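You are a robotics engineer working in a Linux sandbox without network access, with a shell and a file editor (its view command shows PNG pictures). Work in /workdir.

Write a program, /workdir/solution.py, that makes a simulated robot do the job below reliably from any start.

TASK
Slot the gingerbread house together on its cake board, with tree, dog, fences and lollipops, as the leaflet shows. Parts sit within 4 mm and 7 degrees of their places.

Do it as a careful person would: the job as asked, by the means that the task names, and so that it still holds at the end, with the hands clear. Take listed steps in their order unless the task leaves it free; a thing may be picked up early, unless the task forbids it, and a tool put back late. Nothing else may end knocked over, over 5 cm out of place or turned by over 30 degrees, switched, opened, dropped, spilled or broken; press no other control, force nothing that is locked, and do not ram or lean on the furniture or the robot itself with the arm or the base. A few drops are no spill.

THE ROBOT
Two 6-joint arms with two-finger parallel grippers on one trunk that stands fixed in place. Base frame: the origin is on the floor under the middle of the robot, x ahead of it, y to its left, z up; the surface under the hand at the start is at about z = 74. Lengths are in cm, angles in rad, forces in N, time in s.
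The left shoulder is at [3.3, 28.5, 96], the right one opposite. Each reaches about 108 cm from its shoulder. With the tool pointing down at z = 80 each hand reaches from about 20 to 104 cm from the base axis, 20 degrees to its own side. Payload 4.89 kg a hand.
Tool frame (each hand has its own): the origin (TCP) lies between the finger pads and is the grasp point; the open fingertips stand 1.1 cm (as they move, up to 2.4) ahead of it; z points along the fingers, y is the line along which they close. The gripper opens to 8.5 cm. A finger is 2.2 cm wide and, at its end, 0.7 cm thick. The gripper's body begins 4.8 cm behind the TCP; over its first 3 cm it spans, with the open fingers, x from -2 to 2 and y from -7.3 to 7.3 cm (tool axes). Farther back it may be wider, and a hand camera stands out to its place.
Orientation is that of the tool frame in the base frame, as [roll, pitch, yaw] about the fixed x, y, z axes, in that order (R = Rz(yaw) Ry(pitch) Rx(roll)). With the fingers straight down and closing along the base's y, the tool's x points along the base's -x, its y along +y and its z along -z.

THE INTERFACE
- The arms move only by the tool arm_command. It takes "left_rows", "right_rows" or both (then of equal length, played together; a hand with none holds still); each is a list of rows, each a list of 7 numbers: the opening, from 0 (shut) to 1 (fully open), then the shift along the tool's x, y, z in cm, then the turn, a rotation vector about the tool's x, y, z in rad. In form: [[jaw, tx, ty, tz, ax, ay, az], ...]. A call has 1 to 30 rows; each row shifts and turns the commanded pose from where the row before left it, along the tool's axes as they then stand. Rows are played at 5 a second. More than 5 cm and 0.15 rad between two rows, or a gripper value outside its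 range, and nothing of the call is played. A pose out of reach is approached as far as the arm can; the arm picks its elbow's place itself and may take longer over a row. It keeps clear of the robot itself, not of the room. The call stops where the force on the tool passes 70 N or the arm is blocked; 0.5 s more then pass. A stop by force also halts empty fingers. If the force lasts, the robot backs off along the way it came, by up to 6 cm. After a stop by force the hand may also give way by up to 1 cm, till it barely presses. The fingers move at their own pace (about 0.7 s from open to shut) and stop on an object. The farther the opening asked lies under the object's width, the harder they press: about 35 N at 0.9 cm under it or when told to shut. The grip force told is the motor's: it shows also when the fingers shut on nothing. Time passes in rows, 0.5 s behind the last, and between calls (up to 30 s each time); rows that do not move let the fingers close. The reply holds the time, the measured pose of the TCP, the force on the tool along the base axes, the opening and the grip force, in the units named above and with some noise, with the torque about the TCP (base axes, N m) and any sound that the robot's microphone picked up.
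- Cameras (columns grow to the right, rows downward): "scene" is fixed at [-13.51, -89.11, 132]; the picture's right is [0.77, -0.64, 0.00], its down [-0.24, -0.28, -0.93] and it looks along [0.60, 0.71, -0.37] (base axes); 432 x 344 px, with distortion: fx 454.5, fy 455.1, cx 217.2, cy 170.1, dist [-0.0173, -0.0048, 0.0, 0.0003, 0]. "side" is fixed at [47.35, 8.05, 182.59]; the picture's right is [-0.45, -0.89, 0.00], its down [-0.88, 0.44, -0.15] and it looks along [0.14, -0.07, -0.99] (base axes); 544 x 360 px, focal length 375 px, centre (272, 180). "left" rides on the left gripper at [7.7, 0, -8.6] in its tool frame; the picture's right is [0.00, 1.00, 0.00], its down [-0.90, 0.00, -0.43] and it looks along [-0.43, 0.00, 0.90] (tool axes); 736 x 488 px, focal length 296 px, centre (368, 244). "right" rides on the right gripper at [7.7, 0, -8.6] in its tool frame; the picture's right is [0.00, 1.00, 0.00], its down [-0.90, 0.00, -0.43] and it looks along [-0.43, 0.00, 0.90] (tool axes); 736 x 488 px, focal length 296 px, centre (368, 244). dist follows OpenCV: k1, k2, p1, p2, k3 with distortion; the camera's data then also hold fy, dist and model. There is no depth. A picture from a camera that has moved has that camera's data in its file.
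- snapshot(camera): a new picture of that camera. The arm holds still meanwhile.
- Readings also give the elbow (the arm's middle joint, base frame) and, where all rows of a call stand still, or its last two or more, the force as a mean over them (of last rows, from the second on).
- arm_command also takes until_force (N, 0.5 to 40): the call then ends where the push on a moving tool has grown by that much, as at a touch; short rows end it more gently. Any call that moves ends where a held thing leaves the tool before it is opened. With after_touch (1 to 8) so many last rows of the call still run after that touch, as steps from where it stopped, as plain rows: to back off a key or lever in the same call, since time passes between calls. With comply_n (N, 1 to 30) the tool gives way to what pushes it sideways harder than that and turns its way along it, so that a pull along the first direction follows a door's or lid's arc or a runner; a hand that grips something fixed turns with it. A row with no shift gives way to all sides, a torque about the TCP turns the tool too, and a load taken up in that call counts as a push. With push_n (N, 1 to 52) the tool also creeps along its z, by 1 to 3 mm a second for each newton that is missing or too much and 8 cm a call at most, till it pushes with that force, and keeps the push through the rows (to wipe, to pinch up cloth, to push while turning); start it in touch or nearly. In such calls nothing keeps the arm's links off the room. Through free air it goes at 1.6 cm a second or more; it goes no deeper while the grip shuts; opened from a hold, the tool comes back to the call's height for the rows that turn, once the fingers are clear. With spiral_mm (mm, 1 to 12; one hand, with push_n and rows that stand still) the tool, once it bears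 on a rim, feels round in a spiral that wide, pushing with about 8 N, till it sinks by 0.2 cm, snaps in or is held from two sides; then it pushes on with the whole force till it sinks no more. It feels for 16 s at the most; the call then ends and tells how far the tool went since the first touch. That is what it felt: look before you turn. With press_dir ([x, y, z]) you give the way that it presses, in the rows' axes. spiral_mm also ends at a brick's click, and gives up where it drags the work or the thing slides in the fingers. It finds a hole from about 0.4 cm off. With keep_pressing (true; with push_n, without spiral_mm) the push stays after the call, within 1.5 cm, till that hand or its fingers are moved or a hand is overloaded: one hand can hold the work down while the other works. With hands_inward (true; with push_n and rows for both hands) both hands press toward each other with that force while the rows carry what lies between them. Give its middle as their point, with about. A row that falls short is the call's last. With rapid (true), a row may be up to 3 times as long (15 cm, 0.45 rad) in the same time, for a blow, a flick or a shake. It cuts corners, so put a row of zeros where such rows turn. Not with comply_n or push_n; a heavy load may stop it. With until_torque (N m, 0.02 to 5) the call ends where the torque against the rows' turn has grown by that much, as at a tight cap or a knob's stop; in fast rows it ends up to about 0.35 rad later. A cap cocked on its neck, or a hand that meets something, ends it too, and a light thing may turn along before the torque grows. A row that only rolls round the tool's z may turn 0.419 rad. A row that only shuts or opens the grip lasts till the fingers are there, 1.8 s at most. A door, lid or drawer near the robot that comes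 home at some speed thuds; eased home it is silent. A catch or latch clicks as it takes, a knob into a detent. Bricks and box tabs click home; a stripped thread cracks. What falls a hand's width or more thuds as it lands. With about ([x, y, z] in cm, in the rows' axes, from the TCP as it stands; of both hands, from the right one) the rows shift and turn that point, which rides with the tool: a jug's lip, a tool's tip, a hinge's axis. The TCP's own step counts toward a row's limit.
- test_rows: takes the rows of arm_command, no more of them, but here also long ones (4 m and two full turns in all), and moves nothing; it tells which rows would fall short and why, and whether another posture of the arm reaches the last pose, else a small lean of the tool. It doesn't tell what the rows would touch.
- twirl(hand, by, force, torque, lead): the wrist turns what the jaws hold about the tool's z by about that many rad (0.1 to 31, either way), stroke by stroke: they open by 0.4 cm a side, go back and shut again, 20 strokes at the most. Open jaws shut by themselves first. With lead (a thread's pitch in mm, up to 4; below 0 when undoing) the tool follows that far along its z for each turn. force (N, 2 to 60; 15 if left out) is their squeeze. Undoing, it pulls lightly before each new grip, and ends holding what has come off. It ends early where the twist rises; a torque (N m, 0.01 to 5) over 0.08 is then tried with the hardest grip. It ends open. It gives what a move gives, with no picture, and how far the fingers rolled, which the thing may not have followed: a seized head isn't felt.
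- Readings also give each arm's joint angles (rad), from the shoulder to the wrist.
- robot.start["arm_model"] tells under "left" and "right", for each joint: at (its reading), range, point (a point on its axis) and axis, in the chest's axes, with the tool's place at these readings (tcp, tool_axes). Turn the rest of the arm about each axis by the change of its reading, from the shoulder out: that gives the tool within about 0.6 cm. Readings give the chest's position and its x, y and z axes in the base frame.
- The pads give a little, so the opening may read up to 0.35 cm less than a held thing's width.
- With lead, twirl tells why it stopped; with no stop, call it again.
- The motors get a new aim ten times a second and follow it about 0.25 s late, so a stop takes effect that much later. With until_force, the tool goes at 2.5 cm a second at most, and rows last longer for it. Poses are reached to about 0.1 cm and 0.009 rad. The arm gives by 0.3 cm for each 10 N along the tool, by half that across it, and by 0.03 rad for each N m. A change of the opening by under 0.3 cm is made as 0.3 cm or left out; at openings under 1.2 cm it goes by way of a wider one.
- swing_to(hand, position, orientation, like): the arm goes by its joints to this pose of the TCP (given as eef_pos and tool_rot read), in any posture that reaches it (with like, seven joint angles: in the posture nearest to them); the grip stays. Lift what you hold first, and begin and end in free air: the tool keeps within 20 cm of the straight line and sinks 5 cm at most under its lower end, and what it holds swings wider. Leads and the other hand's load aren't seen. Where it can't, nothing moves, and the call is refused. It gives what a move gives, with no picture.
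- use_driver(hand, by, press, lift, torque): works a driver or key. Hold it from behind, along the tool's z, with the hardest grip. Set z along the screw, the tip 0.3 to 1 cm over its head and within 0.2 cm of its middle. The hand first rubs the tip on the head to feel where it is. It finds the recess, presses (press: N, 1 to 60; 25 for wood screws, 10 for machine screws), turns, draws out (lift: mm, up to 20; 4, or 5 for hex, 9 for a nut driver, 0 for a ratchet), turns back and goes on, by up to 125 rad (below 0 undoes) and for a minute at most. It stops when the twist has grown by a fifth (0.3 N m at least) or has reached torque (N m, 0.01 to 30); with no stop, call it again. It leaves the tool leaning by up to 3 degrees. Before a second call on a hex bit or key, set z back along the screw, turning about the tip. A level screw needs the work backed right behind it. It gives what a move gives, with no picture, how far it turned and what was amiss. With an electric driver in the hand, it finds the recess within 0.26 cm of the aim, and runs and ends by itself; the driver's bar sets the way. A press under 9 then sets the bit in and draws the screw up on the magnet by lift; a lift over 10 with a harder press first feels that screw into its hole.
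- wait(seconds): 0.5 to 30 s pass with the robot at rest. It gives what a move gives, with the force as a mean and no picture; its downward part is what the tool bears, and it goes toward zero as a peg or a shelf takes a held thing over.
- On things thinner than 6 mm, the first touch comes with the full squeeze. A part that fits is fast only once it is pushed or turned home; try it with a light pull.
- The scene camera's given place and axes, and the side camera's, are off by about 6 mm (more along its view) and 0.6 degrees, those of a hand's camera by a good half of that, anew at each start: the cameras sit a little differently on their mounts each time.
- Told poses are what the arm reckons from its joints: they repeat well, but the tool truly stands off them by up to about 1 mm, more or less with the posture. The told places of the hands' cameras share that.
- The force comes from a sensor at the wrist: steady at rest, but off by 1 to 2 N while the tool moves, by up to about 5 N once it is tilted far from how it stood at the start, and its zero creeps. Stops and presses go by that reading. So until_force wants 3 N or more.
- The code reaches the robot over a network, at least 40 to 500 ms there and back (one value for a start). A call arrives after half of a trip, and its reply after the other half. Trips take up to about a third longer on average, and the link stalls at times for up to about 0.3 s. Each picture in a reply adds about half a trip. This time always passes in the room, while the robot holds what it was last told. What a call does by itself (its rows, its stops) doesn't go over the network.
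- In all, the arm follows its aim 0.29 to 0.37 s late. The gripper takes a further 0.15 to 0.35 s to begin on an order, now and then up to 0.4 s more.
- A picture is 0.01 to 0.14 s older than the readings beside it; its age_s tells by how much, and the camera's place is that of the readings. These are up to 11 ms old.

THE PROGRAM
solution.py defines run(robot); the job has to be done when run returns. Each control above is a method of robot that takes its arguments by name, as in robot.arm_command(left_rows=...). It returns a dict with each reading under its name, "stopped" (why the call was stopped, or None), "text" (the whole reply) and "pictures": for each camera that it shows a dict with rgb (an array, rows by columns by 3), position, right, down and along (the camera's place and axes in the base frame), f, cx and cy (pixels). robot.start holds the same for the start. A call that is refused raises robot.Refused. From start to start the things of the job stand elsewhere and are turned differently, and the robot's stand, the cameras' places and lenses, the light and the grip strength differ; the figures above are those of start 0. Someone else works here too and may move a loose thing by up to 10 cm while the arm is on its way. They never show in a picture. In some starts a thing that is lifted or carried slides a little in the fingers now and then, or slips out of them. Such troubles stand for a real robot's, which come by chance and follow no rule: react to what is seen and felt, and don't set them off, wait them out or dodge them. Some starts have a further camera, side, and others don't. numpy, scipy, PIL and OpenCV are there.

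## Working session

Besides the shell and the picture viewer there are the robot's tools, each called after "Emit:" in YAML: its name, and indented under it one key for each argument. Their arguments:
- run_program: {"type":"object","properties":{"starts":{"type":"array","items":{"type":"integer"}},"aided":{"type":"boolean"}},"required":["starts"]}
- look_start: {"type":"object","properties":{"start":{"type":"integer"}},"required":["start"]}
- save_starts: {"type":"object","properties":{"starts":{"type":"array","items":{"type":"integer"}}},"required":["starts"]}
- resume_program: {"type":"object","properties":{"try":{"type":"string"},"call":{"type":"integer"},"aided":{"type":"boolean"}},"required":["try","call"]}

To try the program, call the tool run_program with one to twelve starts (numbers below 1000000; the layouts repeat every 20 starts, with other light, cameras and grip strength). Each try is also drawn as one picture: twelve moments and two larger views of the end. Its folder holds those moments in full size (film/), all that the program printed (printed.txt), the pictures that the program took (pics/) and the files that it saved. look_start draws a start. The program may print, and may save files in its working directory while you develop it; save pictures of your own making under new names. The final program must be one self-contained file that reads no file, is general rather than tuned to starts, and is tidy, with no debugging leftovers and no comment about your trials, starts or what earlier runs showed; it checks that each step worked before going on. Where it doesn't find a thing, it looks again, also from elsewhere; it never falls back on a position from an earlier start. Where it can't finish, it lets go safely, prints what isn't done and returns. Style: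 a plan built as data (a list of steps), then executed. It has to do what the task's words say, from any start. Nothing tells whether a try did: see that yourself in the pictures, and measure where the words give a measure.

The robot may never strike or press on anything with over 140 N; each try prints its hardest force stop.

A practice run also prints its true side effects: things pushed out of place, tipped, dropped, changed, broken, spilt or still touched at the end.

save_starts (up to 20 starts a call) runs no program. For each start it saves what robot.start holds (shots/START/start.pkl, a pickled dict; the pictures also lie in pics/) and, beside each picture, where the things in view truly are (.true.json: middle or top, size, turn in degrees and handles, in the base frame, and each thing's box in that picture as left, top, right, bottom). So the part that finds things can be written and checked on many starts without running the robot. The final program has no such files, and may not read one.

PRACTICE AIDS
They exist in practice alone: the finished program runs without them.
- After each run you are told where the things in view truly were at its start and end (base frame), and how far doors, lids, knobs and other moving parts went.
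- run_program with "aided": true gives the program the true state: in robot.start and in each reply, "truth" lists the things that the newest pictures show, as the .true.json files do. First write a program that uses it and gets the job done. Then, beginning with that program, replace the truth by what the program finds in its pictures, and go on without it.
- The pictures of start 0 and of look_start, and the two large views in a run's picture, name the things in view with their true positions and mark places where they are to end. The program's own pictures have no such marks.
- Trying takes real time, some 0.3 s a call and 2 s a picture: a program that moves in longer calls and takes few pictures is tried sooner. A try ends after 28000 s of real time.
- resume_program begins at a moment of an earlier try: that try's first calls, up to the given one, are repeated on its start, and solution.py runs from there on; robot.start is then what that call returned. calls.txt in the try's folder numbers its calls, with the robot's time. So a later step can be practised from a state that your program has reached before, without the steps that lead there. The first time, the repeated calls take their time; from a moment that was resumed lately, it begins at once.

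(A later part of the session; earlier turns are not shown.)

```bash
cd /workdir && cat src/d_motion.py
```

```text
# ----------------------------------------------------------------- motion

HANDS = ("left", "right")
DOWN = pose(np.diag([-1.0, 1.0, -1.0]))
DETOURS = 400
ROOM = 2.2


class Trouble(Exception):
    """A step didn't work out."""


def other(hand):
    return HANDS[hand == "left"]


def from_reading(position, angles):
    roll, pitch, yaw = angles
    return shift(position) @ turn(yaw * Z) @ turn(pitch * Y) @ turn(roll * X)


class Arm:
    """The kinematics of one arm, elbow up.

    A posture is: pan, the upper arm's lean, the elbow's bend, the lean of the
    wrist's link, the tool's angle to the shoulder's axis, and the tool's roll.
    """

    def __init__(self, model, chest):
        base, shoulder, _, elbow, wrist, knuckle, flange = np.array(model["point"]) + chest
        tool_z = np.array(model["axis"][6]) * np.sign(np.array(model["axis"][6]) @ (model["tcp"] + chest - flange))
        side = unit(np.array(model["axis"][1]))
        self.base = base
        self.upper_offset, self.fore_offset, self.wrist_offset = (np.array([shoulder, elbow, knuckle]) - base) @ side
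        self.upper = np.linalg.norm(np.cross(elbow - shoulder, side))
        self.fore = np.linalg.norm(np.cross(wrist - elbow, side))
        self.link = np.linalg.norm(np.cross(flange - knuckle, tool_z))
        self.hand = (model["tcp"] + chest - knuckle) @ tool_z
        self.ranges = np.array(model["range"])

    def posture(self, tool, strict=True):
        """The posture for a tool pose; None where that is out of reach or too near a limit."""
        tool_z = tool[:3, 2]
        centre = tool[:3, 3] - self.hand * tool_z - self.base
        pan = np.arctan2(centre[1], centre[0]) - np.arcsin(np.clip(self.wrist_offset / np.hypot(*centre[:2]), -1, 1))
        out, side = np.array([np.cos(pan), np.sin(pan), 0]), np.array([-np.sin(pan), np.cos(pan), 0])
        link_axis = unit(np.cross(tool_z, side))
        radial, height = (centre - self.link * link_axis) @ out, centre[2] - self.link * link_axis[2]
        cosine = (radial ** 2 + height ** 2 - self.upper ** 2 - self.fore ** 2) / (2 * self.upper * self.fore)
        bend = np.arccos(np.clip(cosine, -1, 1))
        lean = np.arctan2(radial, height) - np.arctan2(self.fore * np.sin(bend), self.upper + self.fore * np.cos(bend))
        roll = np.arctan2(np.cross(link_axis, -tool[:3, 0]) @ tool_z, -link_axis @ tool[:3, 0])
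        result = np.array([pan, lean, bend, np.arctan2(link_axis @ out, link_axis[2]), np.arccos(tool_z @ side), roll])
        return result if not strict or self.allows(result) else None

    def allows(self, posture):
        _, lean, bend, link_lean, tool_angle, roll = posture
        wrist = lean + bend + np.pi / 2 - link_lean
        return (0.3 < bend < self.ranges[3][1] - 0.25 and self.ranges[1][0] + 0.2 < lean < self.ranges[1][1] - 0.2
                and 0.1 < wrist < 3.4 and np.sin(tool_angle) > 0.4 and abs(roll) < self.ranges[6][1] - 0.1)

    def strain(self, *tools):
        """How awkward the worst of these tool poses is for the arm; infinite if one is out of reach."""
        postures = [self.posture(tool) for tool in tools]
        if any(posture is None for posture in postures):
            return np.inf
        return max(3 * max(0.6 - bend, 0) + 3 * max(0.75 - np.sin(tool_angle), 0) + 0.1 * abs(roll)
                   + max(abs(roll) - 2.4, 0) for _, _, bend, _, tool_angle, roll in postures)

    def detours(self, first, last, passable, tries):
        """Grows random branches from both ends of a move and yields ways that join them."""
        random, trees = np.random.default_rng(0), ([[first]], [[last]])
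        for side in itertools.islice(itertools.cycle((0, 1)), tries):
            branch = trees[side][random.integers(len(trees[side]))]
            posture = branch[-1] + random.normal(size=6) * (0.12, 0.15, 0.2, 0.15, 0.15, 0.3)
            if self.allows(posture) and passable(branch[-1], posture):
                trees[side].append(branch + [posture])
                for far in (trees[1 - side][0], trees[1 - side][-1]):
                    if passable(posture, far[-1]):
                        yield (branch + [posture] + far[::-1])[::1 - 2 * side]

    def _chain(self, posture):
        pan, lean, bend, link_lean, tool_angle, _ = posture
        out, side = np.array([np.cos(pan), np.sin(pan), 0]), np.array([-np.sin(pan), np.cos(pan), 0])
        upper, fore, link_axis = (np.sin(a) * out + np.cos(a) * Z for a in (lean, lean + bend, link_lean))
        elbow = self.base + self.upper * upper
        tool_z = np.cos(tool_angle) * side + np.sin(tool_angle) * np.cross(side, link_axis)
        return side, elbow, elbow + self.fore * fore, link_axis, tool_z

    def tool(self, posture):
        side, _, wrist, link_axis, tool_z = self._chain(posture)
        position = wrist + self.wrist_offset * side + self.link * link_axis + self.hand * tool_z
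        return axes(np.cross(link_axis, tool_z), tool_z, position) @ turn(posture[5] * Z)

    def balls(self, posture):
        """Balls that cover the arm up to the gripper, as rows of centre and radius."""
        side, elbow, wrist, link_axis, tool_z = self._chain(posture)
        knuckle = wrist + self.wrist_offset * side
        centre = knuckle + self.link * link_axis
        inward = np.sign(self.wrist_offset) * side
        rods = [(self.base + self.upper_offset * side, elbow + self.upper_offset * side, 7.0, 6),
                (elbow + self.fore_offset * side, wrist + self.fore_offset * side, 5.2, 9),
                (wrist - 2 * inward, knuckle, 4.8, 4), (knuckle - 2 * link_axis, centre, 4.8, 4),
                (centre - 2 * tool_z, centre + 9 * tool_z, 4.6, 4)]
        return np.vstack([np.c_[np.linspace(a, b, count), np.full(count, radius)] for a, b, radius, count in rods])


class Rig:
    """The robot and what it knows of the things around it."""

    def __init__(self, robot):
        self.robot = robot
        self.reading = robot.start
        chest = np.array(robot.start["chest position"])
        self.arms = {hand: Arm(robot.start["arm_model"][hand], chest) for hand in HANDS}
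        self.aim = {hand: self.tool(hand) for hand in HANDS}
        self.order = {hand: min(self.opening(hand), FULL_OPENING) for hand in HANDS}
        self.nominal = {hand: inverse(self.tool(hand)) @ self._camera(robot.start["pictures"][hand]) for hand in HANDS}
        self.mounts = {hand: Mount(self.nominal[hand]) for hand in HANDS}
        self.bodies = []
        self.floor = TABLE

    # readings

    def tool(self, hand):
        return from_reading(self.reading[f"{hand}_eef_pos"], self.reading[f"{hand}_tool_rot"])

    def opening(self, hand):
        return self.reading[f"{hand}_grip_width"]

    def force(self, hand):
        return np.array(self.reading[f"{hand}_contact_force"])

    def grip_force(self, hand):
        return self.reading[f"{hand}_grasp_force"]

    def where(self, body):
        return body.pose if body.hand is None else self.tool(body.hand) @ body.pose

    def held(self, hand):
        return [body for body in self.bodies if body.hand == hand]

    @staticmethod
    def _camera(picture):
        return axes(picture["down"], picture["along"], picture["position"])

    def view(self, hand, picture=None):
        picture = picture or self.robot.snapshot(camera=hand)["pictures"][hand]
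        return self.view_from(hand, self._camera(picture) @ inverse(self.nominal[hand]), self.opening(hand), picture)

    def view_from(self, hand, tool, opening, picture=None):
        """The view from this tool pose; without a picture it serves to tell what would be in sight."""
        tools = {other(hand): self.tool(other(hand)), hand: tool}
        openings = {other(hand): self.opening(other(hand)), hand: opening}
        openings = {name: width + 0.2 * bool(self.held(name)) for name, width in openings.items()}
        return View(hand, picture or self.robot.start["pictures"][hand], tools, openings, self.mounts[hand])

    # commands

    def play(self, hand, poses, opening=None, rest=0, **options):
        """Leads the tool through the poses.  Returns False if the robot stopped on the way."""
        if opening is not None:
            self.order[hand] = float(np.clip(opening, 0, FULL_OPENING))
        jaw, rows, last = self.order[hand] / FULL_OPENING, [], self.aim[hand]
        for target in poses:
            distance, angle = gap(last, target)
            count = int(max(distance / 4.5, angle / 0.14)) + 1
            for goal in [between(last, target, (k + 1) / count) for k in range(count)]:
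                rows.append([jaw, *map(float, to_step(inverse(last) @ goal))])
                last = goal
        rows += [[jaw, 0, 0, 0, 0, 0, 0]] * rest
        for first in range(0, len(rows), 30):
            self.reading = self.robot.arm_command(**{f"{hand}_rows": rows[first:first + 30]}, **options)
            if self.reading["stopped"]:
                break
        distance, angle = gap(last, self.tool(hand))
        arrived = not self.reading["stopped"] and distance < 0.6 and angle < 0.05
        self.aim[hand] = last if arrived and "push_n" not in options and "comply_n" not in options else self.tool(hand)
        return arrived

    def line(self, hand, goal, step=3.0, **options):
        """Moves the tool straight to a pose, by so many cm a row."""
        start = self.aim[hand]
        count = int(gap(start, goal)[0] / step) + 1
        return self.play(hand, [between(start, goal, (k + 1) / count) for k in range(count)], **options)

    def set_opening(self, hand, opening):
        self.play(hand, [], opening, rest=5)

    def home_in(self, hand, goal, way, points):
        """Comes to a pose against `way`, again with a correction while points that ride with the tool miss their line.

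        Returns the pose that has to be ordered for it.
        """
        order = goal
        for _ in range(4):
            self.line(hand, shift(0.5 * way) @ order, 1.0)
            self.line(hand, order, 0.25, rest=4)
            miss = carry(self.tool(hand), points) - carry(goal, points)
            if np.linalg.norm(np.cross(miss, way), axis=1).max() < 0.03:
                break
            order = order @ between(np.eye(4), inverse(self.tool(hand)) @ goal, 0.8)
        return self.aim[hand]

    # clearances

    def hand_room(self, tool, shape, load=(), ignore=(), within=2.0):
        """The least gap between the things at rest and a gripper of this shape at this pose, with its load."""
        movers = [(shape, tool)] + [(solid, tool @ offset) for solid, offset in load]
        room = min(within, min(carry(place, solid.skin)[:, 2].min() for solid, place in movers) - self.floor)
        for body in self.bodies:
            if body.hand is None and body not in ignore:
                for solid, place in movers:
                    room = min(room, clearance(solid, place, body.solid, body.pose, max(room, 0.01)))
        return room

    def _balls(self, hand, posture, load):
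        """Balls that cover an arm's links, and balls that cover its gripper and its load."""
        tool = self.arms[hand].tool(posture)
        fingers = np.array([[0, 0, -11, 4.6], [0, 3.5, -6, 3.2], [0, -3.5, -6, 3.2], [0, 3, -0.5, 2.8],
                            [0, -3, -0.5, 2.8], [8.4, 0, -10.2, 3.3]])
        extra = [np.r_[carry(tool @ offset, solid.middle), solid.radius] for solid, offset in load]
        return self.arms[hand].balls(posture), np.vstack([np.c_[carry(tool, fingers[:, :3]), fingers[:, 3]], *extra])

    def load(self, hand):
        return [(body.solid, body.pose) for body in self.held(hand)]

    def arm_room(self, hand, posture):
        """The least gap between the arm's links and the things at rest."""
        balls = self.arms[hand].balls(posture)[6:]
        room = (balls[:, 2] - balls[:, 3]).min() - self.floor
        for body in self.bodies:
            local = carry(inverse(body.pose), balls[:, :3])
            if body.hand is None and np.linalg.norm(local - body.solid.middle, axis=1).min() < body.solid.radius + 9:
                room = min(room, (body.solid.distance(local, 9) - balls[:, 3]).min())
        return room

    def links_room(self, hand, posture, opposite):
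        """The least gaps between the two arms: where a link is concerned, and roughly between the hands."""
        def room(a, b):
            return (np.linalg.norm(a[:, None, :3] - b[:, :3], axis=2) - a[:, 3:] - b[:, 3]).min()

        links, end = self._balls(hand, posture, self.load(hand))
        far_links, far_end = self._balls(other(hand), opposite, self.load(other(hand)))
        return min(room(links, far_links), room(links, far_end), room(end, far_links)), room(end, far_end)

    def arms_room(self, hand, posture, shape):
        """The least gap between this arm and the other one as it stands, with their loads."""
        name = other(hand)
        links, hands = self.links_room(hand, posture, self.arms[name].posture(self.tool(name), False))
        if hands < 3:
            tool = self.arms[hand].tool(posture)
            mine = [(shape, np.eye(4))] + self.load(hand)
            theirs = [(gripper(self.opening(name)), np.eye(4))] + self.load(name)
            hands = min(clearance(a, tool @ a_pose, b, self.tool(name) @ b_pose)
                        for a, a_pose in mine for b, b_pose in theirs)
        return min(links, hands)

    def is_clear(self, hand, posture, shape, room=ROOM):
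        return (self.arms_room(hand, posture, shape) > room and self.arm_room(hand, posture) > min(room, 1.5)
                and self.hand_room(self.arms[hand].tool(posture), shape, self.load(hand), within=max(room, 0) + 0.1) > room)

    # paths

    def escape(self, hand, tool, opening, shape, ways):
        """The nearest pose on a straight, clear line from this one where a gripper of that shape has room all round."""
        arm, slim = self.arms[hand], gripper(opening)
        inward = unit((arm.base - tool[:3, 3]) * (1, 1, 0))
        least = min(self.hand_room(tool, slim, self.load(hand)), 0.6) - 0.3
        back = -tool[:3, 2]
        for way in (*ways, *((Z, back) if self.held(hand) else (back, Z)), unit(Z + 0.5 * inward), unit(Z + 2 * inward)):
            for run in range(21):
                posture = arm.posture(shift(run * way) @ tool, run > 0)
                if posture is None or run and not self.is_clear(hand, posture, slim, least):
                    break
                if self.is_clear(hand, posture, shape):
                    return shift(run * way) @ tool
        return None

    def _stretch(self, hand, first, last):
        arm = self.arms[hand]
        distance, _ = gap(arm.tool(first), arm.tool(last))
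        change = np.abs(last - first)
        count = int(max(distance / 2.5, np.linalg.norm([change[0] + change[5], change[3], change[4]]) / 0.1)) + 1
        return [first + (last - first) * (k + 1) / count for k in range(count)]

    def route(self, hand, goal, opening, ways=(), tries=0):
        """Tool poses through free air from near the hand to near the goal, or None; so many detours may be tried."""
        arm, shape = self.arms[hand], gripper(opening, filled=not self.held(hand))
        start = self.escape(hand, self.aim[hand], self.opening(hand),
                            gripper(max(opening, self.opening(hand)), filled=not self.held(hand)), ways)
        end = None if start is None else self.escape(hand, goal, opening, shape, ways)
        if end is None:
            return None
        first, last = arm.posture(start, False), arm.posture(end, False)

        def through(stops):
            return [p for a, b in zip(stops, stops[1:]) if np.abs(a - b).max() > 1e-3 for p in self._stretch(hand, a, b)]

        def passable(*stops):
            postures = through(stops)
            return all(arm.tool(postures[k])[0, 3] > 25 and self.is_clear(hand, postures[k], shape, ROOM - 0.2)
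                       for k in sorted(range(len(postures)), key=lambda k: (k % 4, k)))

        def raised(tool, height):
            for back in (0, 4, 10, 18):
                toward = unit((arm.base - tool[:3, 3]) * (1, 1, 0))
                posture = arm.posture(shift(max(height - tool[2, 3], 0) * Z + back * toward) @ tool)
                if posture is not None:
                    return posture

        low, home = min(start[2, 3], end[2, 3]), arm.posture(self.home(hand))
        plans = [[first, last]]
        plans += [[first, raised(start, low + rise), raised(end, low + rise), last] for rise in (3, 6, 10, 15, 21, 28)]
        plans += [[first, raised(start, height), home, raised(end, height), last] for height in (low + 6, 104, 112)]
        for stops in itertools.chain(plans, arm.detours(first, last, passable, tries)):
            if all(stop is not None for stop in stops) and passable(*stops):
                return [start] + [arm.tool(posture) for posture in through(stops)[:-1]] + [end]
        return None

    def follow(self, hand, path, goal, opening=None):
        """Goes straight to a route's first pose, sets the fingers, takes the route and goes straight on to the goal."""
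        if gap(self.aim[hand], path[0])[0] > 0.1 and not self.line(hand, path[0], 1.5):
            return False
        if gap(path[-1], goal)[0] < 0.1:
            return self.play(hand, path, opening, rest=4)
        return self.play(hand, path, opening, rest=1) and self.line(hand, goal, 1.5, rest=4)

    def home(self, hand):
        return shift(44, 40 if hand == "left" else -40, 104) @ DOWN

    def berth(self, hand):
        """Where a hand waits so that the other can reach across."""
        return shift(40, 58 if hand == "left" else -58, 106) @ DOWN

    def travel(self, hand, goal, opening=None, ways=()):
        """Takes the hand to a pose; the other arm, if it is empty, makes way where it has to.

        Close to things it moves in straight lines, along one of the `ways` if it may be.
        """
        name, width = other(hand), opening or self.opening(hand)
        posture = self.arms[hand].posture(goal)
        if posture is None:
            raise Trouble(f"the {hand} hand can't reach where it has to go")
        free = self.held(name) or self.arms_room(hand, posture, gripper(width)) > ROOM
        path = self.route(hand, goal, width, ways) if free else None
        if path is None:
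            if not self.held(name):
                self.park(name)
            path = self.route(hand, goal, width, ways, DETOURS)
        if path is None:
            raise Trouble(f"the {hand} hand finds no clear way")
        if not self.follow(hand, path, goal, opening):
            raise Trouble(f"the {hand} hand didn't get there: {self.reading['stopped'] or 'it fell short'}")

    def park(self, hand):
        if max(gap(self.aim[hand], self.berth(hand))) < 0.01:
            return True
        path = self.route(hand, self.berth(hand), self.opening(hand), tries=DETOURS)
        return bool(path) and self.follow(hand, path, self.berth(hand))

    def has_room(self, hand, tool):
        """Whether the arm's links clear the things at rest and the other arm in its berth."""
        posture, name = self.arms[hand].posture(tool), other(hand)
        return self.arm_room(hand, posture) > 1 and min(
            self.links_room(hand, posture, self.arms[name].posture(self.berth(name)))) > ROOM + 1

    def make_way(self, hand, tools, opening):
        """Parks the other arm if this one would come too near it at one of the tool poses."""
        postures = [self.arms[hand].posture(tool, False) for tool in tools]
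        if min(self.arms_room(hand, posture, gripper(opening)) for posture in postures) < 2 and not self.park(other(hand)):
            raise Trouble(f"the {other(hand)} arm can't make way")

    @contextlib.contextmanager
    def keeping_high(self):
        """Keeps the hands above anything that may stand on the table unseen."""
        for hand in HANDS:
            if self.tool(hand)[2, 3] < 100:
                self.park(hand)
        self.floor = TABLE + 16
        try:
            yield
        finally:
            self.floor = TABLE

    def viewpoint(self, hand, target, distance, azimuth, dip, roll=0.0):
        """The tool pose whose camera looks at the target toward this azimuth, dipping so far under the level."""
        along = np.array([np.cos(azimuth) * np.cos(dip), np.sin(azimuth) * np.cos(dip), -np.sin(dip)])
        right = np.array([-np.sin(azimuth), np.cos(azimuth), 0])
        camera = axes(np.cross(along, right), along, target - distance * along) @ turn(roll * Z) @ turn(-0.15 * X)
        return camera @ inverse(self.nominal[hand])
```

```bash
cd /workdir && cat src/h_builder.py src/i_plan.py
```

```text
# --------------------------------------------------------------- building

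ATTEMPTS = 12
TOUCH = 1.6
STRIDE = 0.3
STIFFNESS = 19.0
TOLERANCE = (0.3, 5.5 * DEG)
ACROSS = [(0, y) for y in (0, 0.05, -0.05, 0.1, -0.1, 0.025, -0.025, 0.15, -0.15, 0.075, -0.075)]
AROUND = [(0, 0)] + [(r * np.cos(a), r * np.sin(a)) for r in (0.12, 0.25) for a in np.arange(5) * 0.8 * np.pi + 5 * r]


class Builder:
    """Carries out the steps of a plan and checks each."""

    def __init__(self, robot, plan):
        self.plan = plan
        self.rig = Rig(robot)
        self.scene = Scene(self.rig)
        self.planner = Planner(self.scene)
        self.doubts = 0

    def undone(self):
        return [step for step in self.plan if not any(part.step is step for part in self.scene.parts)]

    def build(self):
        self.scene.survey()
        for _ in range(3):
            for step in self.undone():
                self.carry_out(step)
            self.inspect()
            if not self.undone():
                break

    def carry_out(self, step):
        for _ in range(ATTEMPTS):
            try:
                part = self.part_for(step)
                if part.hand is None:
                    self.pick_up(part, step)
                self.deliver(part, step)
                if part.step:
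                    return self.check(part)
            except Trouble as trouble:
                print(f"{step.part}: {trouble}")
                self.recover(trouble)
        raise Trouble(f"the {step.part} can't be set in")

    def part_for(self, step):
        """Of two parts that are alike, the one that leaves the easier work in all."""
        free = [part for part in self.scene.parts if part.name == step.part and part.step is None]
        steps = [step] + [later for later in self.undone() if later.part == step.part and later is not step]

        def cost(parts):
            return sum(min(self.planner.chain(*pair)[0], 50) if self.scene.knows(pair[0]) else 50
                       for pair in zip(parts, steps))

        free = [part for part in free if part.hand] or free
        return free[0] if len(free) == 1 else min(itertools.permutations(free), key=cost)[0]

    @contextlib.contextmanager
    def trying(self, stance):
        """If what is done at a stance fails, others are preferred from then on."""
        try:
            yield
        except Trouble:
            self.planner.failures.append(stance)
            raise

    # gripping

    def holds(self, part):
        """Whether a part is in the fingers: by their force or, where that is too small to tell, by sight."""
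        rig = self.rig
        return rig.grip_force(part.hand) > 1.5 or self.scene.shows(rig.view(part.hand), part)

    def pinch(self, hand, pinch, opening):
        """Closes the fingers lightly.  They don't stop at just the same width each time, so a slack grip is made anew."""
        rig = self.rig
        idle = min(rig.grip_force(hand), 0.6)
        for attempt in range(8):
            rig.set_opening(hand, pinch.width - pinch.under)
            if rig.grip_force(hand) - idle > pinch.force * (1 - 0.06 * attempt):
                return True
            rig.set_opening(hand, opening)
        return False

    def grasp(self, hand, part, grip, goal, opening):
        """Feels its way to a grip from just behind it and closes the fingers; backs off again if that goes wrong."""
        rig, start = self.rig, self.rig.aim[hand]
        if not rig.line(hand, goal @ shift(0, 0, -0.4), 0.5, rest=4, until_force=4):
            rig.line(hand, start, 1.0)
            raise Trouble(f"the {hand} hand met something on its way to the {part.name}")
        zero = rig.force(hand)
        rig.line(hand, goal, 0.2, rest=5)
        push = (zero - rig.force(hand)) @ goal[:3, 2]
        if push > 1:
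            rig.line(hand, goal @ shift(0, 0, -min(0.1 + push / STIFFNESS, 0.4)), 0.2, rest=3)
        if not self.pinch(hand, grip.pinch, opening):
            self.let_go(hand, opening)
            raise Trouble(f"the {hand} hand didn't get hold of the {part.name}")

    def let_go(self, hand, opening):
        rig = self.rig
        rig.set_opening(hand, opening)
        rig.line(hand, rig.aim[hand] @ BACK, 0.8)

    def pick_up(self, part, step):
        rig, scene = self.rig, self.scene
        scene.locate(part)
        _, chain = self.planner.course(part, step)
        if chain is None:
            raise Trouble(f"no grip takes the {part.name} to its seat")
        stance, hand, grip = chain[0], chain[0].hand, chain[0].grip
        with self.trying(stance):
            rig.make_way(hand, [stance.tool, shift(stance.lift) @ stance.tool], stance.opening)
            rig.travel(hand, stance.tool @ BACK, stance.opening)
            if scene.has_moved([rig.view(hand)], part):
                raise Trouble(f"the {part.name} isn't where it was")
            self.grasp(hand, part, grip, stance.tool, stance.opening)
            part.take(hand, grip)
            if not rig.line(hand, shift(stance.lift) @ rig.aim[hand], 0.6, rest=2) or not self.holds(part):
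                raise Trouble(f"the {part.name} didn't come up")

    def hand_over(self, part, giver, taker):
        rig = self.rig
        rig.travel(giver.hand, self.planner.meeting(part, giver, taker) @ giver.grip.tool)
        self.gauge(part, 2)
        if grips_clash(part.grip, taker.grip) == np.inf:
            raise Trouble(f"the {part.name} has slid in the fingers")
        rig.travel(taker.hand, rig.where(part) @ taker.grip.tool @ BACK, taker.grip.opening)
        self.grasp(taker.hand, part, taker.grip, rig.where(part) @ taker.grip.tool, taker.grip.opening)
        given = part.grip
        part.take(taker.hand, taker.grip)
        self.let_go(giver.hand, given.opening)
        rig.park(giver.hand)
        if not self.holds(part):
            raise Trouble(f"the {part.name} was lost between the hands")

    # setting down and setting in

    def deliver(self, part, step):
        """Takes a held part to its seat, by way of the other hand if need be, or puts it down for another grip."""
        for _ in range(6):
            goal, chain = self.planner.course(part, step)
            if chain is None:
                return self.put_down(part)
            if chain[0].hand != chain[1].hand:
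                self.hand_over(part, *chain[:2])
                continue
            with self.trying(chain[1]):
                if self.lay_down(part, chain[1]) if len(chain) == 4 else self.set_in(part, goal, chain[1]):
                    return
        raise Trouble(f"the {part.name} doesn't stay still in the fingers")

    def gauge(self, part, count):
        """Measures how a part sits in the fingers, by its hand's own picture and so many of the other hand."""
        self.scene.gauge(self.scene.looks_at(part, count) + [self.rig.view(part.hand)], part)

    def lay_down(self, part, stance):
        """Lays a held part on the table.  Returns False if it sits otherwise in the fingers than was thought."""
        rig, hand = self.rig, part.hand
        rig.travel(hand, shift(stance.lift) @ stance.tool)
        self.gauge(part, 2)
        if not is_near(part.grip.tool, stance.grip.tool, 1, 10 * DEG):
            return False
        rig.make_way(hand, [stance.tool, stance.tool @ BACK], stance.opening)
        rig.line(hand, shift(0.15 * Z) @ stance.place @ part.grip.tool, 0.4, rest=2, until_force=3)
        part.leave(stance.place)
        self.let_go(hand, stance.opening)
        return True

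    def set_in(self, part, step, stance):
        """Sets a held part in its seat.  Returns False if it sits otherwise in the fingers than was thought."""
        rig, scene, hand = self.rig, self.scene, part.hand
        holder, way = self.planner.holder(step), self.planner.way_in(step)
        seat = inverse(holder.pose) @ stance.place
        if part.kind.slight:
            rig.travel(hand, self.planner.showplace(part, stance))
            self.gauge(part, 3)
            stances = self.planner.stances([part.grip], [stance.place], stance.lift, [hand])
            if not stances or self.planner.crowding(part, stances[0]) == np.inf:
                return False
            stance = stances[0]
        rig.travel(hand, shift(stance.lift) @ stance.tool, ways=[way])
        views = scene.looks_at(part, 2, also=carry(stance.place, part.solid.middle * (1, 1, 0))) + [rig.view(hand)]
        if scene.has_moved(views, holder, 0.8):
            raise Moved(holder)
        if not part.kind.slight:
            scene.gauge(views, part)
        scene.line_up(views, part, holder)
        goal = holder.pose @ seat @ part.grip.tool
        if not is_near(goal, stance.tool, 0.5, 4 * DEG):
            return False
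        rig.make_way(hand, [goal, goal @ BACK], stance.opening)
        try:
            self.lower(part, step, goal)
            self.confirm(part, holder.pose @ seat)
        except Trouble:
            rise = step.entry + 1 - (rig.aim[hand] - goal)[:3, 3] @ way
            rig.make_way(hand, [shift(rise * way) @ rig.aim[hand]], stance.opening)
            rig.line(hand, shift(rise * way) @ rig.aim[hand], 0.5, rest=2)
            raise
        rig.make_way(hand, [goal @ BACK], stance.opening)
        part.leave(holder.pose @ seat)
        part.step, part.packed = None if step.stopover else step, holder is part.rack
        self.let_go(hand, stance.opening)
        return True

    def confirm(self, part, seat):
        """Looks whether a part has gone home or has only slid in the fingers.

        After two such doubts in a row it is let go all the same, for it shows better then.
        """
        self.doubts += 1
        if self.doubts <= 2:
            self.gauge(part, 1)
            corners = part.solid.outline if part.kind is not STICK_KIND else np.array([5 * Y, -5 * Y])
            if np.linalg.norm(carry(self.rig.where(part), corners) - carry(seat, corners), axis=1).max() > 0.9:
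                raise Trouble(f"the {part.name} hasn't gone home")
        self.doubts = 0

    def lower(self, part, step, goal):
        """Lowers a part into its seat in short strides, and where it meets something tries a little to the side.

        The grip is so light that a part would slide in it before a moving hand felt the push; so the hand feels at rest.
        """
        rig, hand, way = self.rig, part.hand, self.planner.way_in(step)
        foot = carry(part.pose, part.solid.skin[part.solid.skin[:, 2] < 1])
        sideways = (goal @ part.pose)[:3, :2]
        level, zero = step.entry + 0.15, None
        for offset in ACROSS if step.entry < 2 and not part.kind.loose else AROUND:
            order = rig.home_in(hand, shift(level * way + sideways @ offset) @ goal, way, foot)
            zero, top = rig.force(hand) if zero is None else zero, level
            for _ in range(int(level / STRIDE) + 8):
                rig.line(hand, shift((level - STRIDE - top) * way) @ order, 0.2, rest=4)
                push = rig.force(hand) - zero
                aside = push - push @ way * way
                if np.linalg.norm(aside) > max(TOUCH, 0.6 * push @ way) and not part.kind.slight:
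                    order = shift(0.06 * unit(aside)) @ order
                elif push @ way > TOUCH or (level := level - STRIDE) < -0.2:
                    break
            if level < STRIDE + 0.05:
                return
            level += 0.1 * (level < step.entry)
        raise Trouble(f"the {part.name} doesn't go in")

    # checking

    def is_seated(self, views, part):
        """Whether the views show a part in its seat; None if they show too little of it."""
        seat = part.pose
        match = self.scene.adjust(views, part, 0.3)
        distance, angle = gap(part.pose, seat)
        part.pose = seat
        if match.expected < 25:
            return None
        return match.share > 0.45 and distance < TOLERANCE[0] and angle < TOLERANCE[1]

    def check(self, part, views=()):
        """Looks at a part that should be in its seat, from up to four sides; if it isn't, its step counts as undone."""
        views = list(views)
        for count in (2, 3, 4):
            while len(views) < count and (view := self.scene.look_at(part, earlier=views)):
                views.append(view)
            self.scene.adjust(views, self.scene.board, 0.2)
            if self.is_seated(views, part):
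                return
        part.step = None
        raise Trouble(f"the {part.name} isn't in its seat")

    def inspect(self):
        """Checks the finished work once more."""
        views = self.scene.looks_at(self.scene.board, 4)
        self.scene.adjust(views, self.scene.board, 0.2)
        for part in self.scene.riders(self.scene.board):
            if not self.is_seated(views, part):
                try:
                    self.check(part)
                except Trouble as trouble:
                    print(trouble)

    # mishaps

    def recover(self, trouble):
        """Takes note of what has left the fingers or been moved."""
        rig = self.rig
        for part in self.scene.parts:
            if part.hand:
                rig.play(part.hand, [], rest=4)
                if not self.holds(part):
                    print(f"the {part.name} has left the fingers")
                    part.leave(rig.where(part))
                    self.scene.forget(part)
        if isinstance(trouble, Moved):
            with contextlib.suppress(Trouble):
                self.scene.hunt(trouble.body)

    def put_down(self, part):
        """Lowers a held part to a bare spot of the table and lets go of it there."""
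        rig, hand = self.rig, part.hand
        for point, _ in self.planner.open_spots(part, 12):
            with contextlib.suppress(Trouble):
                rig.travel(hand, shift(point + 16 * Z) @ DOWN)
                break
        rig.line(hand, shift((TABLE - rig.tool(hand)[2, 3]) * Z) @ rig.aim[hand], 0.5, until_force=4)
        grip = part.grip
        part.leave(rig.where(part))
        self.let_go(hand, grip.opening)

    def finish(self):
        """Lets go of anything still held and takes the hands clear."""
        for part in self.scene.parts:
            with contextlib.suppress(Trouble):
                if part.hand and self.scene.knows(part.rack):
                    self.deliver(part, Step(part.name, part.slot, RACK_DEPTH, stopover=part.rack))
            if part.hand:
                self.put_down(part)
        for hand in HANDS + HANDS[:1]:
            self.rig.park(hand)


# --------------------------------------------------------------- the plan

def standing(x, y, depth=SLOT_DEPTH, yaw=0):
    return shift(x, y, -depth) @ turn(yaw * DEG * Z)


def roof_step(side):
    seat = shift(HOUSE_X + side * 3.61, HOUSE_Y, 10.675 - SLOT_DEPTH) @ turn(side * PITCH * Y)
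    return Step("roof panel", seat, 1.3, tuple(seat[:3, 2]))


HOUSE_Y = (FRONT_Y + BACK_Y) / 2
PLAN = [
    Step("door gable", standing(HOUSE_X, FRONT_Y), SLOT_DEPTH),
    Step("window gable", standing(HOUSE_X, BACK_Y), SLOT_DEPTH),
    Step("wall", standing(HOUSE_X + 5.6, HOUSE_Y, 0, 90), 8.3),
    Step("wall", standing(HOUSE_X - 5.6, HOUSE_Y, 0, 90), 8.3),
    roof_step(1),
    roof_step(-1),
    Step("peppermint stick", shift(HOUSE_X, HOUSE_Y, 14.21 - SLOT_DEPTH), 0.8),
    Step("forked tree half", standing(-10.5, 5.2), SLOT_DEPTH),
    Step("pointed tree half", standing(-10.5, 5.2, 0, 90), 7.0),
    Step("dog", standing(-7.5, -2.2), SLOT_DEPTH),
    Step("fence", standing(-5.0, -8.2), SLOT_DEPTH),
    Step("fence", standing(-11.8, -8.2), SLOT_DEPTH),
    Step("red lollipop", standing(*BOARD_HOLES[0]), SLOT_DEPTH),
    Step("yellow lollipop", standing(*BOARD_HOLES[1]), SLOT_DEPTH),
]


def run(robot):
    builder = Builder(robot, PLAN)
    try:
        builder.build()
    except (Trouble, robot.Refused) as trouble:
        print(f"Stopping: {trouble}")
    builder.finish()
    undone = [step.part for step in builder.undone()]
    print("Not done: " + ", ".join(undone) if undone else "The gingerbread house is finished.")
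```

```bash
cd /workdir && cat src/e_kit.py src/g_planner.py
```

```text
# ---------------------------------------------------- the parts and grips

HALF_TURN = turn(np.pi * Z)
BACK = shift(0, 0, -4.5)


@dataclass
class Pinch:
    """A width between the pads, how far under it the fingers are ordered and the force that this should give.

    The parts are soft and keep a dent, so the fingers are never told to shut on them.
    The pads touch in a "face", along a "line" that runs with the part's y, or at a "point",
    and they squash the part to a share of its size.
    """
    width: float
    under: float
    force: float
    touch: str
    squash: float = 1.0


FACES = Pinch(THICK, 0.08, 3.6, "face")
KNOB = Pinch(2.0, 0.18, 3.4, "point", 0.96)
ROD = Pinch(1.4, 0.18, 3.0, "line", 0.96)
RIM = Pinch(3.0, 0.1, 1.2, "line", 0.985)


@dataclass(eq=False)
class Grip:
    """A way to hold a part: the tool's pose in the part's frame.  A firm grip will do to set the part in."""
    tool: np.ndarray
    pinch: Pinch
    cost: float
    firm: bool

    @property
    def opening(self):
        return min(self.pinch.width + 1.2, FULL_OPENING)

    def play(self):
        """The doubt of the held part's pose: it can slide along the pads and turn between them."""
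        frame = self.tool @ shift(0, 0, 1.3)
        if self.pinch.touch == "line":
            frame = axes(frame[:3, 1], Y, frame[:3, 3])
        rocking, rolling = {"face": (0.01, 0.01), "line": (0.015, 0.1), "point": (0.1, 0.1)}[self.pinch.touch]
        return doubt((0.4, 0.04, 0.4, rocking, 0.12, rolling), frame)


def leaning(tilts):
    """Each tilt to either side, with the hand camera on either side."""
    return itertools.product(sorted({*tilts, *np.negative(tilts)}), (np.eye(4), HALF_TURN))


def pad_grips(centre, approach, cost, tilts=(0, 12, 19, 26, 38), closing=Y, pinch=FACES):
    """Grips with the ends of the pads round this centre."""
    back = shift(0, 0, 1.05 - fingertip(pinch.width))
    return [Grip(axes(closing, approach, centre) @ turn(tilt * DEG * Y) @ back @ flip,
                 pinch, cost + (tilt / 30) ** 2, True) for tilt, flip in leaning(tilts)]


def tip_grips(deepest, approach, closing, pinch, cost, tilts=(0, 15, 30), firm=True, easy_tilt=25):
    """Grips with the fingertips on a low thing; however they lean, they go no deeper than this point."""
    grips = []
    for tilt, flip in leaning(tilts):
        inset = 0.5 - abs(tilt) / 200
        grips.append(Grip(axes(closing, approach, deepest) @ shift(0, 0, -inset * np.sin(abs(tilt) * DEG))
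                          @ turn(tilt * DEG * Y) @ shift((1.1 - inset) * np.sign(tilt), 0, -fingertip(pinch.width))
                          @ flip, pinch, cost + (tilt / easy_tilt) ** 2, firm))
    return grips


def edge_grips(x, z, angle, width, cost=0.0):
    """Grips across two edges of a plate that lies on either face."""
    closing, pinch = np.cos(angle * DEG) * X + np.sin(angle * DEG) * Z, Pinch(width, 0.15, 2.5, "line")
    return [grip for side in (1, -1)
            for grip in tip_grips((x, side * 0.22, z), side * Y, closing, pinch, 1.5 + cost, (0, 15), False)]


def plate_grips(*spots):
    """Grips from the top at the first spot (x, z), and at a cost at the others and their mirror images."""
    (x, z), *others = spots
    return pad_grips((x, 0, z), -Z, 0) + [grip for x, z in others for side in (1, -1)
                                           for grip in pad_grips((side * x, 0, z), -Z, 0.7)]


def side_grips(x, z):
    return [grip for side in (1, -1) for grip in pad_grips((side * x, 0, z), -side * X, 2.5, (0, 25))]


def heading(angle):
    return np.cos(angle * DEG) * X + np.sin(angle * DEG) * Y


@dataclass(eq=False)
class Kind:
    """A shape of part: its grips, the turns that leave it the same and the axes that may be up when it lies.

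    A loose part comes lying on the table.  `twists` are turns of it that pictures hardly tell apart.
    A slight part bears only a very light grip and shows badly against the board.
    """
    solid: Solid
    grips: list
    alike: tuple = (np.eye(4), HALF_TURN)
    lying: tuple = (Y, -Y)
    twists: tuple = (np.eye(4),)
    loose: bool = False
    slight: bool = False


GABLE_KIND = Kind(GABLE, plate_grips((0, 10.95), (2.0, 9.6)) + side_grips(5.6, 3.5)
                  + edge_grips(4.22, 11.55, -35, 1.2) + edge_grips(-4.22, 11.55, 35, 1.2))
WALL_KIND = Kind(WALL, plate_grips((0, 5.55), (0.7, 5.55), (1.8, 5.55), (3.8, 5.6)) + side_grips(4.4, 5.0)
                 + edge_grips(0, 3.5, 90, 7.0) + edge_grips(2.1, 3.5, 90, 7.0, 0.5) + edge_grips(-2.1, 3.5, 90, 7.0, 0.5))
FORKED_KIND = Kind(FORKED_HALF, plate_grips((0, 5.45), (1.2, 4.0)) + side_grips(1.7, 2.6) + edge_grips(0, 1.2, 0, 6.4))
POINTED_KIND = Kind(POINTED_HALF, plate_grips((0, 8.2), (1.8, 4.0)) + side_grips(1.9, 2.0) + edge_grips(0, 0.4, 0, 6.4))
DOG_KIND = Kind(DOG, plate_grips((-0.3, 3.5), (1.3, 3.6)) + side_grips(1.5, 3.4) + edge_grips(0, 0.9, 0, 5.6)
                + edge_grips(0.45, 2.2, 90, 4.4, 0.5), alike=(np.eye(4),))
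FENCE_KIND = Kind(FENCE, plate_grips((0, 2.95), (1.6, 3.0)) + side_grips(1.7, 2.8) + edge_grips(0, 1.4, 0, 5.6)
                  + edge_grips(0, 2.25, 90, 4.5, 0.5))
ROOF_KIND = Kind(ROOF, [grip for angle in range(0, 180, 30) for grip in tip_grips(
    (0, 0, THICK + 0.2), -Z, heading(90 + angle), KNOB, 0.8 * abs(np.cos(angle * DEG)), (0, 15, 30, 45))]
    + [grip for x, y in ((3.2, 0), (-3.2, 0), (0, 5.6), (0, -5.6))
       for grip in pad_grips((x, y, THICK / 2), -unit(np.array([x, y, 0])), 4.0, (0, 30), Z)],
    lying=(Z,), loose=True)
ROLLS = [turn(angle * DEG * Y) for angle in range(0, 360, 30)]
STICK_KIND = Kind(STICK, [grip for y in (0, 2, -2, 3.8, -3.8) for roll in ROLLS
                          for grip in tip_grips(y * Y + 0.42 * roll[:3, 2], roll[:3, 2], roll[:3, 0], ROD, abs(y) / 4)],
                  alike=tuple(flip @ roll for flip in (np.eye(4), HALF_TURN) for roll in ROLLS),
                  lying=tuple(roll[:3, 2] for roll in ROLLS), loose=True)


def lollipop_kind(tone):
    """A lollipop is held across its head, and the hand leans so that it can set upright what it took lying.

    One that lies close against something is taken almost along its stem, with the pads set aside to miss that.
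    """
    head, grips = LOLLIPOP_HEAD * Z, []
    for angle in (0, 20, -20, 40, -40):
        across, _, up = turn(angle * DEG * Y)[:3, :3].T
        grips += pad_grips(head + 0.2 * up, -up, abs(angle) / 40, (0, 20, 40), across, RIM)
        for side in (Y, -Y):
            grips += tip_grips(head + 0.37 * side, side, across, RIM, abs(angle) / 40, (0, 25, 36, 45, 54), True, 60)
    for (angle, aside), sense, side in itertools.product(((54, 0.55), (61, 0.72), (68, 0.88)), (1, -1), (Y, -Y)):
        across, _, up = turn(sense * angle * DEG * Y)[:3, :3].T
        grips += tip_grips(head + 0.37 * side + aside * up, side, across, RIM, 3 * aside, (0,), False)
    twists = tuple(turn(angle * DEG * Z) for angle in (0, 30, -30, 90))
    return Kind(lollipop(tone), grips, twists=twists, loose=True, slight=True)


@dataclass(eq=False)
class Part(Body):
    """A part of the kit: packed in a rack or loose at first, then in a grip, at last in its seat on the board."""
    kind: Kind = None
    rack: Body = None
    slot: np.ndarray = None
    packed: bool = False
    grip: Grip = None
    step: "Step" = None

    def take(self, hand, grip):
        self.hand, self.grip, self.packed = hand, grip, False
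        self.pose, self.squash = inverse(grip.tool), grip.pinch.squash

    def leave(self, place):
        self.hand, self.grip, self.pose, self.squash = None, None, place, 1.0


def new_kit():
    """The two racks and all the parts, as the kit comes packed."""
    house, garden = Body(HOUSE_RACK, None, "house rack"), Body(GARDEN_RACK, None, "garden rack")
    contents = [("door gable", GABLE_KIND, house, 0, 2.5), ("window gable", GABLE_KIND, house, 0, 7.5),
                ("wall", WALL_KIND, house, 0, -2.5), ("wall", WALL_KIND, house, 0, -7.5),
                ("forked tree half", FORKED_KIND, garden, -3.9, 4), ("pointed tree half", POINTED_KIND, garden, 3.9, 4),
                ("dog", DOG_KIND, garden, 0, 0), ("fence", FENCE_KIND, garden, -3.9, -4),
                ("fence", FENCE_KIND, garden, 3.9, -4)]
    loose = [("roof panel", ROOF_KIND), ("roof panel", ROOF_KIND), ("red lollipop", lollipop_kind("red")),
             ("yellow lollipop", lollipop_kind("yellow")), ("peppermint stick", STICK_KIND)]
    return [garden, house], (
        [Part(kind.solid, None, name, None, kind, rack, shift(x, y, -RACK_DEPTH), True)
         for name, kind, rack, x, y in contents]
        + [Part(kind.solid, None, name, None, kind) for name, kind in loose])


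# ----------------------------------------------------- choosing the grips

HAND_OVER_COST = 5.0
RELAY_COST = 2.0
LIFT = 2.5 * Z


@dataclass(eq=False)
class Step:
    """A part, its seat on the board, and how far from there and which way it first touches.

    A seat that serves only as a stopover names what it is in.
    """
    part: str
    seat: np.ndarray
    entry: float
    way: tuple = (0, 0, 1)
    stopover: Body = None


@dataclass(eq=False)
class Stance:
    """A hand on a part.  If the part rests at a place, `lift` takes it clear of there."""
    hand: str
    grip: Grip
    cost: float = 0.0
    place: np.ndarray = None
    lift: np.ndarray = None
    crowding: float = None
    opening: float = None

    @property
    def tool(self):
        return self.place @ self.grip.tool


def tightness(room, least):
    """What it costs to work with so little room."""
    return np.inf if room < least else 4 * max(0.6 - room, 0)


def hand_overs(chain):
    return [(a, b) for a, b in zip(chain, chain[1:]) if a.hand != b.hand and len(chain) < 4]


class Planner:
    """Chooses the hands and grips that take a part from where it is to its seat."""

    def __init__(self, scene):
        self.scene, self.rig = scene, scene.rig
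        self.failures = []

    def stances(self, grips, places, lift, hands=HANDS):
        """The stances within reach, cheapest first.  Those like one that has failed cost more."""
        options = []
        for grip, place in itertools.product(grips, places):
            tool = place @ grip.tool
            for hand in hands if tool[2, 2] < -0.3 else ():
                strain = self.rig.arms[hand].strain(tool, tool @ BACK, shift(lift) @ tool)
                if strain < np.inf:
                    strain += sum(1.5 for failed in self.failures
                                  if failed.hand == hand and is_near(failed.tool, tool, 3, 0.3))
                    options.append(Stance(hand, grip, grip.cost + strain + 3 * (1 + tool[2, 2]), place, lift))
        return sorted(options, key=lambda stance: stance.cost)

    def crowding(self, part, stance):
        """What it costs that the hand has little room at a stance, on its way there and with the part lifted."""
        if stance.place is not None and stance.crowding is None:
            grip, tool, options = stance.grip, stance.tool, []
            for opening, cost in ((grip.opening, 0), (grip.pinch.width + 0.6, 1.0)):
                sweep = [(between(tool, tool @ BACK, share), opening) for share in (0, 0.4, 1)]
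                sweep += [(shift(share * stance.lift) @ tool, grip.pinch.width) for share in (0, 0.4, 1)]
                room = 0.6
                for place, width in sweep:
                    room = min(room, self.rig.hand_room(place, gripper(width), (), [part], 0.6)) if room > 0 else room
                fits = room > 0 and clearance(gripper(opening), grip.tool, part.solid, np.eye(4), 0.3) > 0.05
                options.append((cost + tightness(room, 0.04) if fits else np.inf, opening))
                if options[0][0] < 1 or room < -0.35:
                    break
            stance.crowding, stance.opening = min(options)
            if stance.crowding < np.inf and not self.rig.has_room(stance.hand, tool):
                stance.crowding = np.inf
        return stance.crowding or 0.0

    def way_out(self, part):
        """The least lift that takes a part at rest clear of what is around it."""
        up = part.pose[:3, 2] if part.pose[2, 2] > 0.75 and part.kind is not STICK_KIND else Z
        for height in (2.5, 4, 6, 9):
            lifted = shift(height * up) @ part.pose
            if all(clearance(part.solid, lifted, body.solid, body.pose, 0.6) > 0.5
                   for body in self.rig.bodies if body.hand is None and body is not part):
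                return height * up
        return 4 * up

    def holder(self, step):
        return step.stopover or self.scene.board

    def way_in(self, step):
        return self.holder(step).pose[:3, :3] @ step.way

    def stopovers(self, part, step):
        """Seats in which a part can stand until it is taken up in another grip."""
        if part.hand is None and part.pose[2, 2] > 0.95:
            return []
        if part.kind.slight:
            return [replace(step, seat=step.seat @ turn(yaw * DEG * Z), stopover=self.scene.board) for yaw in (90, 50, -50)]
        return [Step(part.name, part.slot, RACK_DEPTH, stopover=part.rack)] if self.scene.knows(part.rack) else []

    def course(self, part, step):
        """The step, or a stopover on the way to it, and the stances for that.  A slight part is seldom handed over."""
        fallback = step, None
        for goal in [step] + self.stopovers(part, step):
            _, chain = self.chain(part, goal)
            if chain and not (part.kind.slight and hand_overs(chain)):
                return goal, chain
            if chain and not fallback[1]:
                fallback = goal, chain
        return fallback

    def chain(self, part, step):
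        """The cost and the stances of the best way from where a part is to its seat.

        Of two or three stances, the part is handed over where the hand changes.
        Of four, it is laid on the table at the second and taken up at the third.
        """
        grips = part.kind.grips
        if part.hand:
            starts, grips = [Stance(part.hand, part.grip)], [part.grip] + grips
        else:
            starts = self.stances(grips, [part.pose], self.way_out(part))
        seats = [self.holder(step).pose @ step.seat @ twist for twist in part.kind.alike]
        ends = self.stances([grip for grip in grips if grip.firm], seats, (step.entry + 1) * self.way_in(step))
        chains = [(a, b) for a in starts for b in ends if a.hand == b.hand and a.grip is b.grip]
        best = self.cheapest(part, chains, (np.inf, None))
        if best[0] > HAND_OVER_COST + min((a.cost for a in starts), default=0) + min((b.cost for b in ends), default=0):
            ends = [b for b in ends if b.grip is not part.grip]
            if part.kind.loose:
                best = self.cheapest(part, self.relays(part, starts, ends), best)
            if best[1] is None or not part.kind.loose:
                ends = self.roomy(part, ends, 40)
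                starts = self.roomy(part, starts, 3200 // max(len(ends), 1))
                best = self.cheapest(part, [(a, b) for a in starts for b in ends if a.hand != b.hand], best)
            if best[1] is None:
                middles = [grip for grip in part.kind.grips if grip.firm][::len(part.kind.grips) // 100 + 1]
                best = self.cheapest(part, [(a, Stance(other(a.hand), grip, grip.cost), b) for a in starts[:8]
                                            for b in ends[:8] if a.hand == b.hand for grip in middles], best)
        return best

    def roomy(self, part, stances, count):
        """The cheapest stances that have room, so many for each hand."""
        chosen = []
        for stance in stances:
            if sum(s.hand == stance.hand for s in chosen) < count and self.crowding(part, stance) < np.inf:
                chosen.append(stance)
        return chosen

    def cheapest(self, part, chains, best):
        def least_cost(chain):
            return (sum(stance.cost for stance in chain) + HAND_OVER_COST * len(hand_overs(chain))
                    + RELAY_COST * (len(chain) == 4))

        for chain in sorted(chains, key=least_cost):
            cost = least_cost(chain)
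            if cost >= best[0]:
                break
            for stance in chain:
                cost += self.crowding(part, stance) if cost < best[0] else 0
            for a, b in hand_overs(chain):
                cost += grips_clash(a.grip, b.grip) if cost < best[0] else 0
            if cost < best[0] and all(self.meeting(part, a, b) is not None for a, b in hand_overs(chain)):
                best = cost, chain
        return best

    def relays(self, part, starts, ends):
        """Chains that lay the part on a bare spot of the table and take it up again in another grip."""
        def few(stances, up):
            bottom = (part.solid.outline @ up).min()
            return self.roomy(part, [s for s in stances if s.grip.tool[:3, 2] @ up < -0.3 and
                                     (carry(s.grip.tool, gripper(s.grip.pinch.width).skin) @ up).min() > bottom], 10)

        def legs(stances, place):
            pairs = [(a, b) for a in stances for b in self.stances([a.grip], [place], LIFT, [a.hand])]
            return sorted(pairs, key=lambda pair: pair[0].cost + (pair[0].crowding or 0) + pair[1].cost)[:3]

        spots, chains = self.open_spots(part, 8), []
        for up in sorted(part.kind.lying, key=lambda up: -up @ self.rig.where(part)[2, :3])[:2]:
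            firsts, lasts = few(starts, up), few(ends, up)
            for (point, risk), yaw in itertools.product(spots, YAWS[::3]):
                lying = yaw @ inverse(axes(X if abs(up[1]) > 0.5 else Y, up))
                place = arranged(part.solid, lying[None], point * (1, 1, 0))[0]
                takes = legs(lasts, place)
                if takes and self.rig.hand_room(shift(LIFT) @ place, part.solid, (), [part], 1.6) > 1.5:
                    chains += [(a, replace(down, cost=down.cost + risk), taken, b)
                               for a, down in legs(firsts, place) for b, taken in takes]
        return chains

    def meeting(self, part, giver, taker):
        """A pose of the part at which one hand can take it from the other, low over bare table if it may be."""
        rig, grips = self.rig, {giver.hand: giver.grip, taker.hand: taker.grip}
        left, right = (grips[hand].tool for hand in HANDS)
        middle = axes(right[:3, 2] - left[:3, 2], -(left + right)[:3, 2], (left + right)[:3, 3] / 2)
        options = []
        for (point, risk), height, yaw, lean in itertools.product(self.open_spots(part, 12), (10, 15, 21, 27),
                                                                  (0, 25, -25), (0, -25)):
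            place = shift(point + height * Z) @ turn(yaw * DEG * Z) @ turn(lean * DEG * Y) @ inverse(middle)
            strains = [rig.arms[hand].strain(place @ grip.tool, place @ grip.tool @ BACK) for hand, grip in grips.items()]
            options.append((risk + 0.1 * height + sum(strains), place))
        for cost, place in sorted(options, key=lambda option: option[0])[:60]:
            if cost == np.inf:
                break
            postures = {hand: rig.arms[hand].posture(place @ grip.tool) for hand, grip in grips.items()}
            if rig.links_room("left", postures["left"], postures["right"])[0] > ROOM and all(
                    rig.arm_room(hand, postures[hand]) > 2
                    and rig.hand_room(place @ grip.tool, gripper(grip.opening), [(part.solid, inverse(grip.tool))],
                                      [part], ROOM + 0.5) > ROOM + 0.4 for hand, grip in grips.items()):
                return place
        return None

    def showplace(self, part, stance):
        """A pose of the hand, leaning as at the stance, that holds a part over bare table for the other hand to see."""
        rig, options = self.rig, []
        for (point, risk), height, yaw in itertools.product(self.open_spots(part, 12), (11, 16, 22), range(-90, 91, 30)):
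            tool = shift(point + height * Z) @ turn(yaw * DEG * Z) @ pose(stance.tool[:3, :3])
            cost = risk + 0.1 * height + abs(yaw) / 90 + abs(point[1]) / 20 + rig.arms[stance.hand].strain(tool)
            if cost < np.inf:
                options.append((cost, tool))
        for _, tool in sorted(options, key=lambda option: option[0]):
            if (rig.hand_room(tool, gripper(stance.opening), rig.load(stance.hand), (), ROOM + 0.5) > ROOM + 0.4
                    and rig.has_room(stance.hand, tool)):
                return tool
        return shift(stance.lift) @ stance.tool

    def open_spots(self, part, count):
        """Points of the table, well apart, each with a measure of how near it is to other things or to the edge."""
        points = np.array([(x, y, TABLE) for x in range(36, 91, 3) for y in range(-45, 46, 3)], float)
        room = np.min([body.solid.distance(carry(inverse(body.pose), points + 0.5 * Z), 12).clip(0, 12)
                       for body in self.rig.bodies if body.hand is None and body is not part], 0)
        risks = 0.2 * (12 - room) + 0.4 * np.array([max(10 - self.scene.inland(point), 0) for point in points])
        spots = []
        for k in np.argsort(risks + 0.03 * np.linalg.norm(points[:, :2] - (52, 0), axis=1)):
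            if len(spots) < count and all(np.linalg.norm(points[k] - point) > 7 for point, _ in spots):
                spots.append((points[k], risks[k]))
        return spots


@functools.lru_cache(None)
def grips_clash(first, second):
    """What it costs to have one hand at each of two grips of a part."""
    if not -0.8 < first.tool[:3, 2] @ second.tool[:3, 2] < 0.6:
        return np.inf
    return tightness(min(clearance(gripper(first.opening), first.tool @ a, gripper(second.opening), second.tool @ b, 0.7)
                         for a, b in ((np.eye(4), np.eye(4)), (BACK, np.eye(4)), (np.eye(4), BACK))), 0.25)
```

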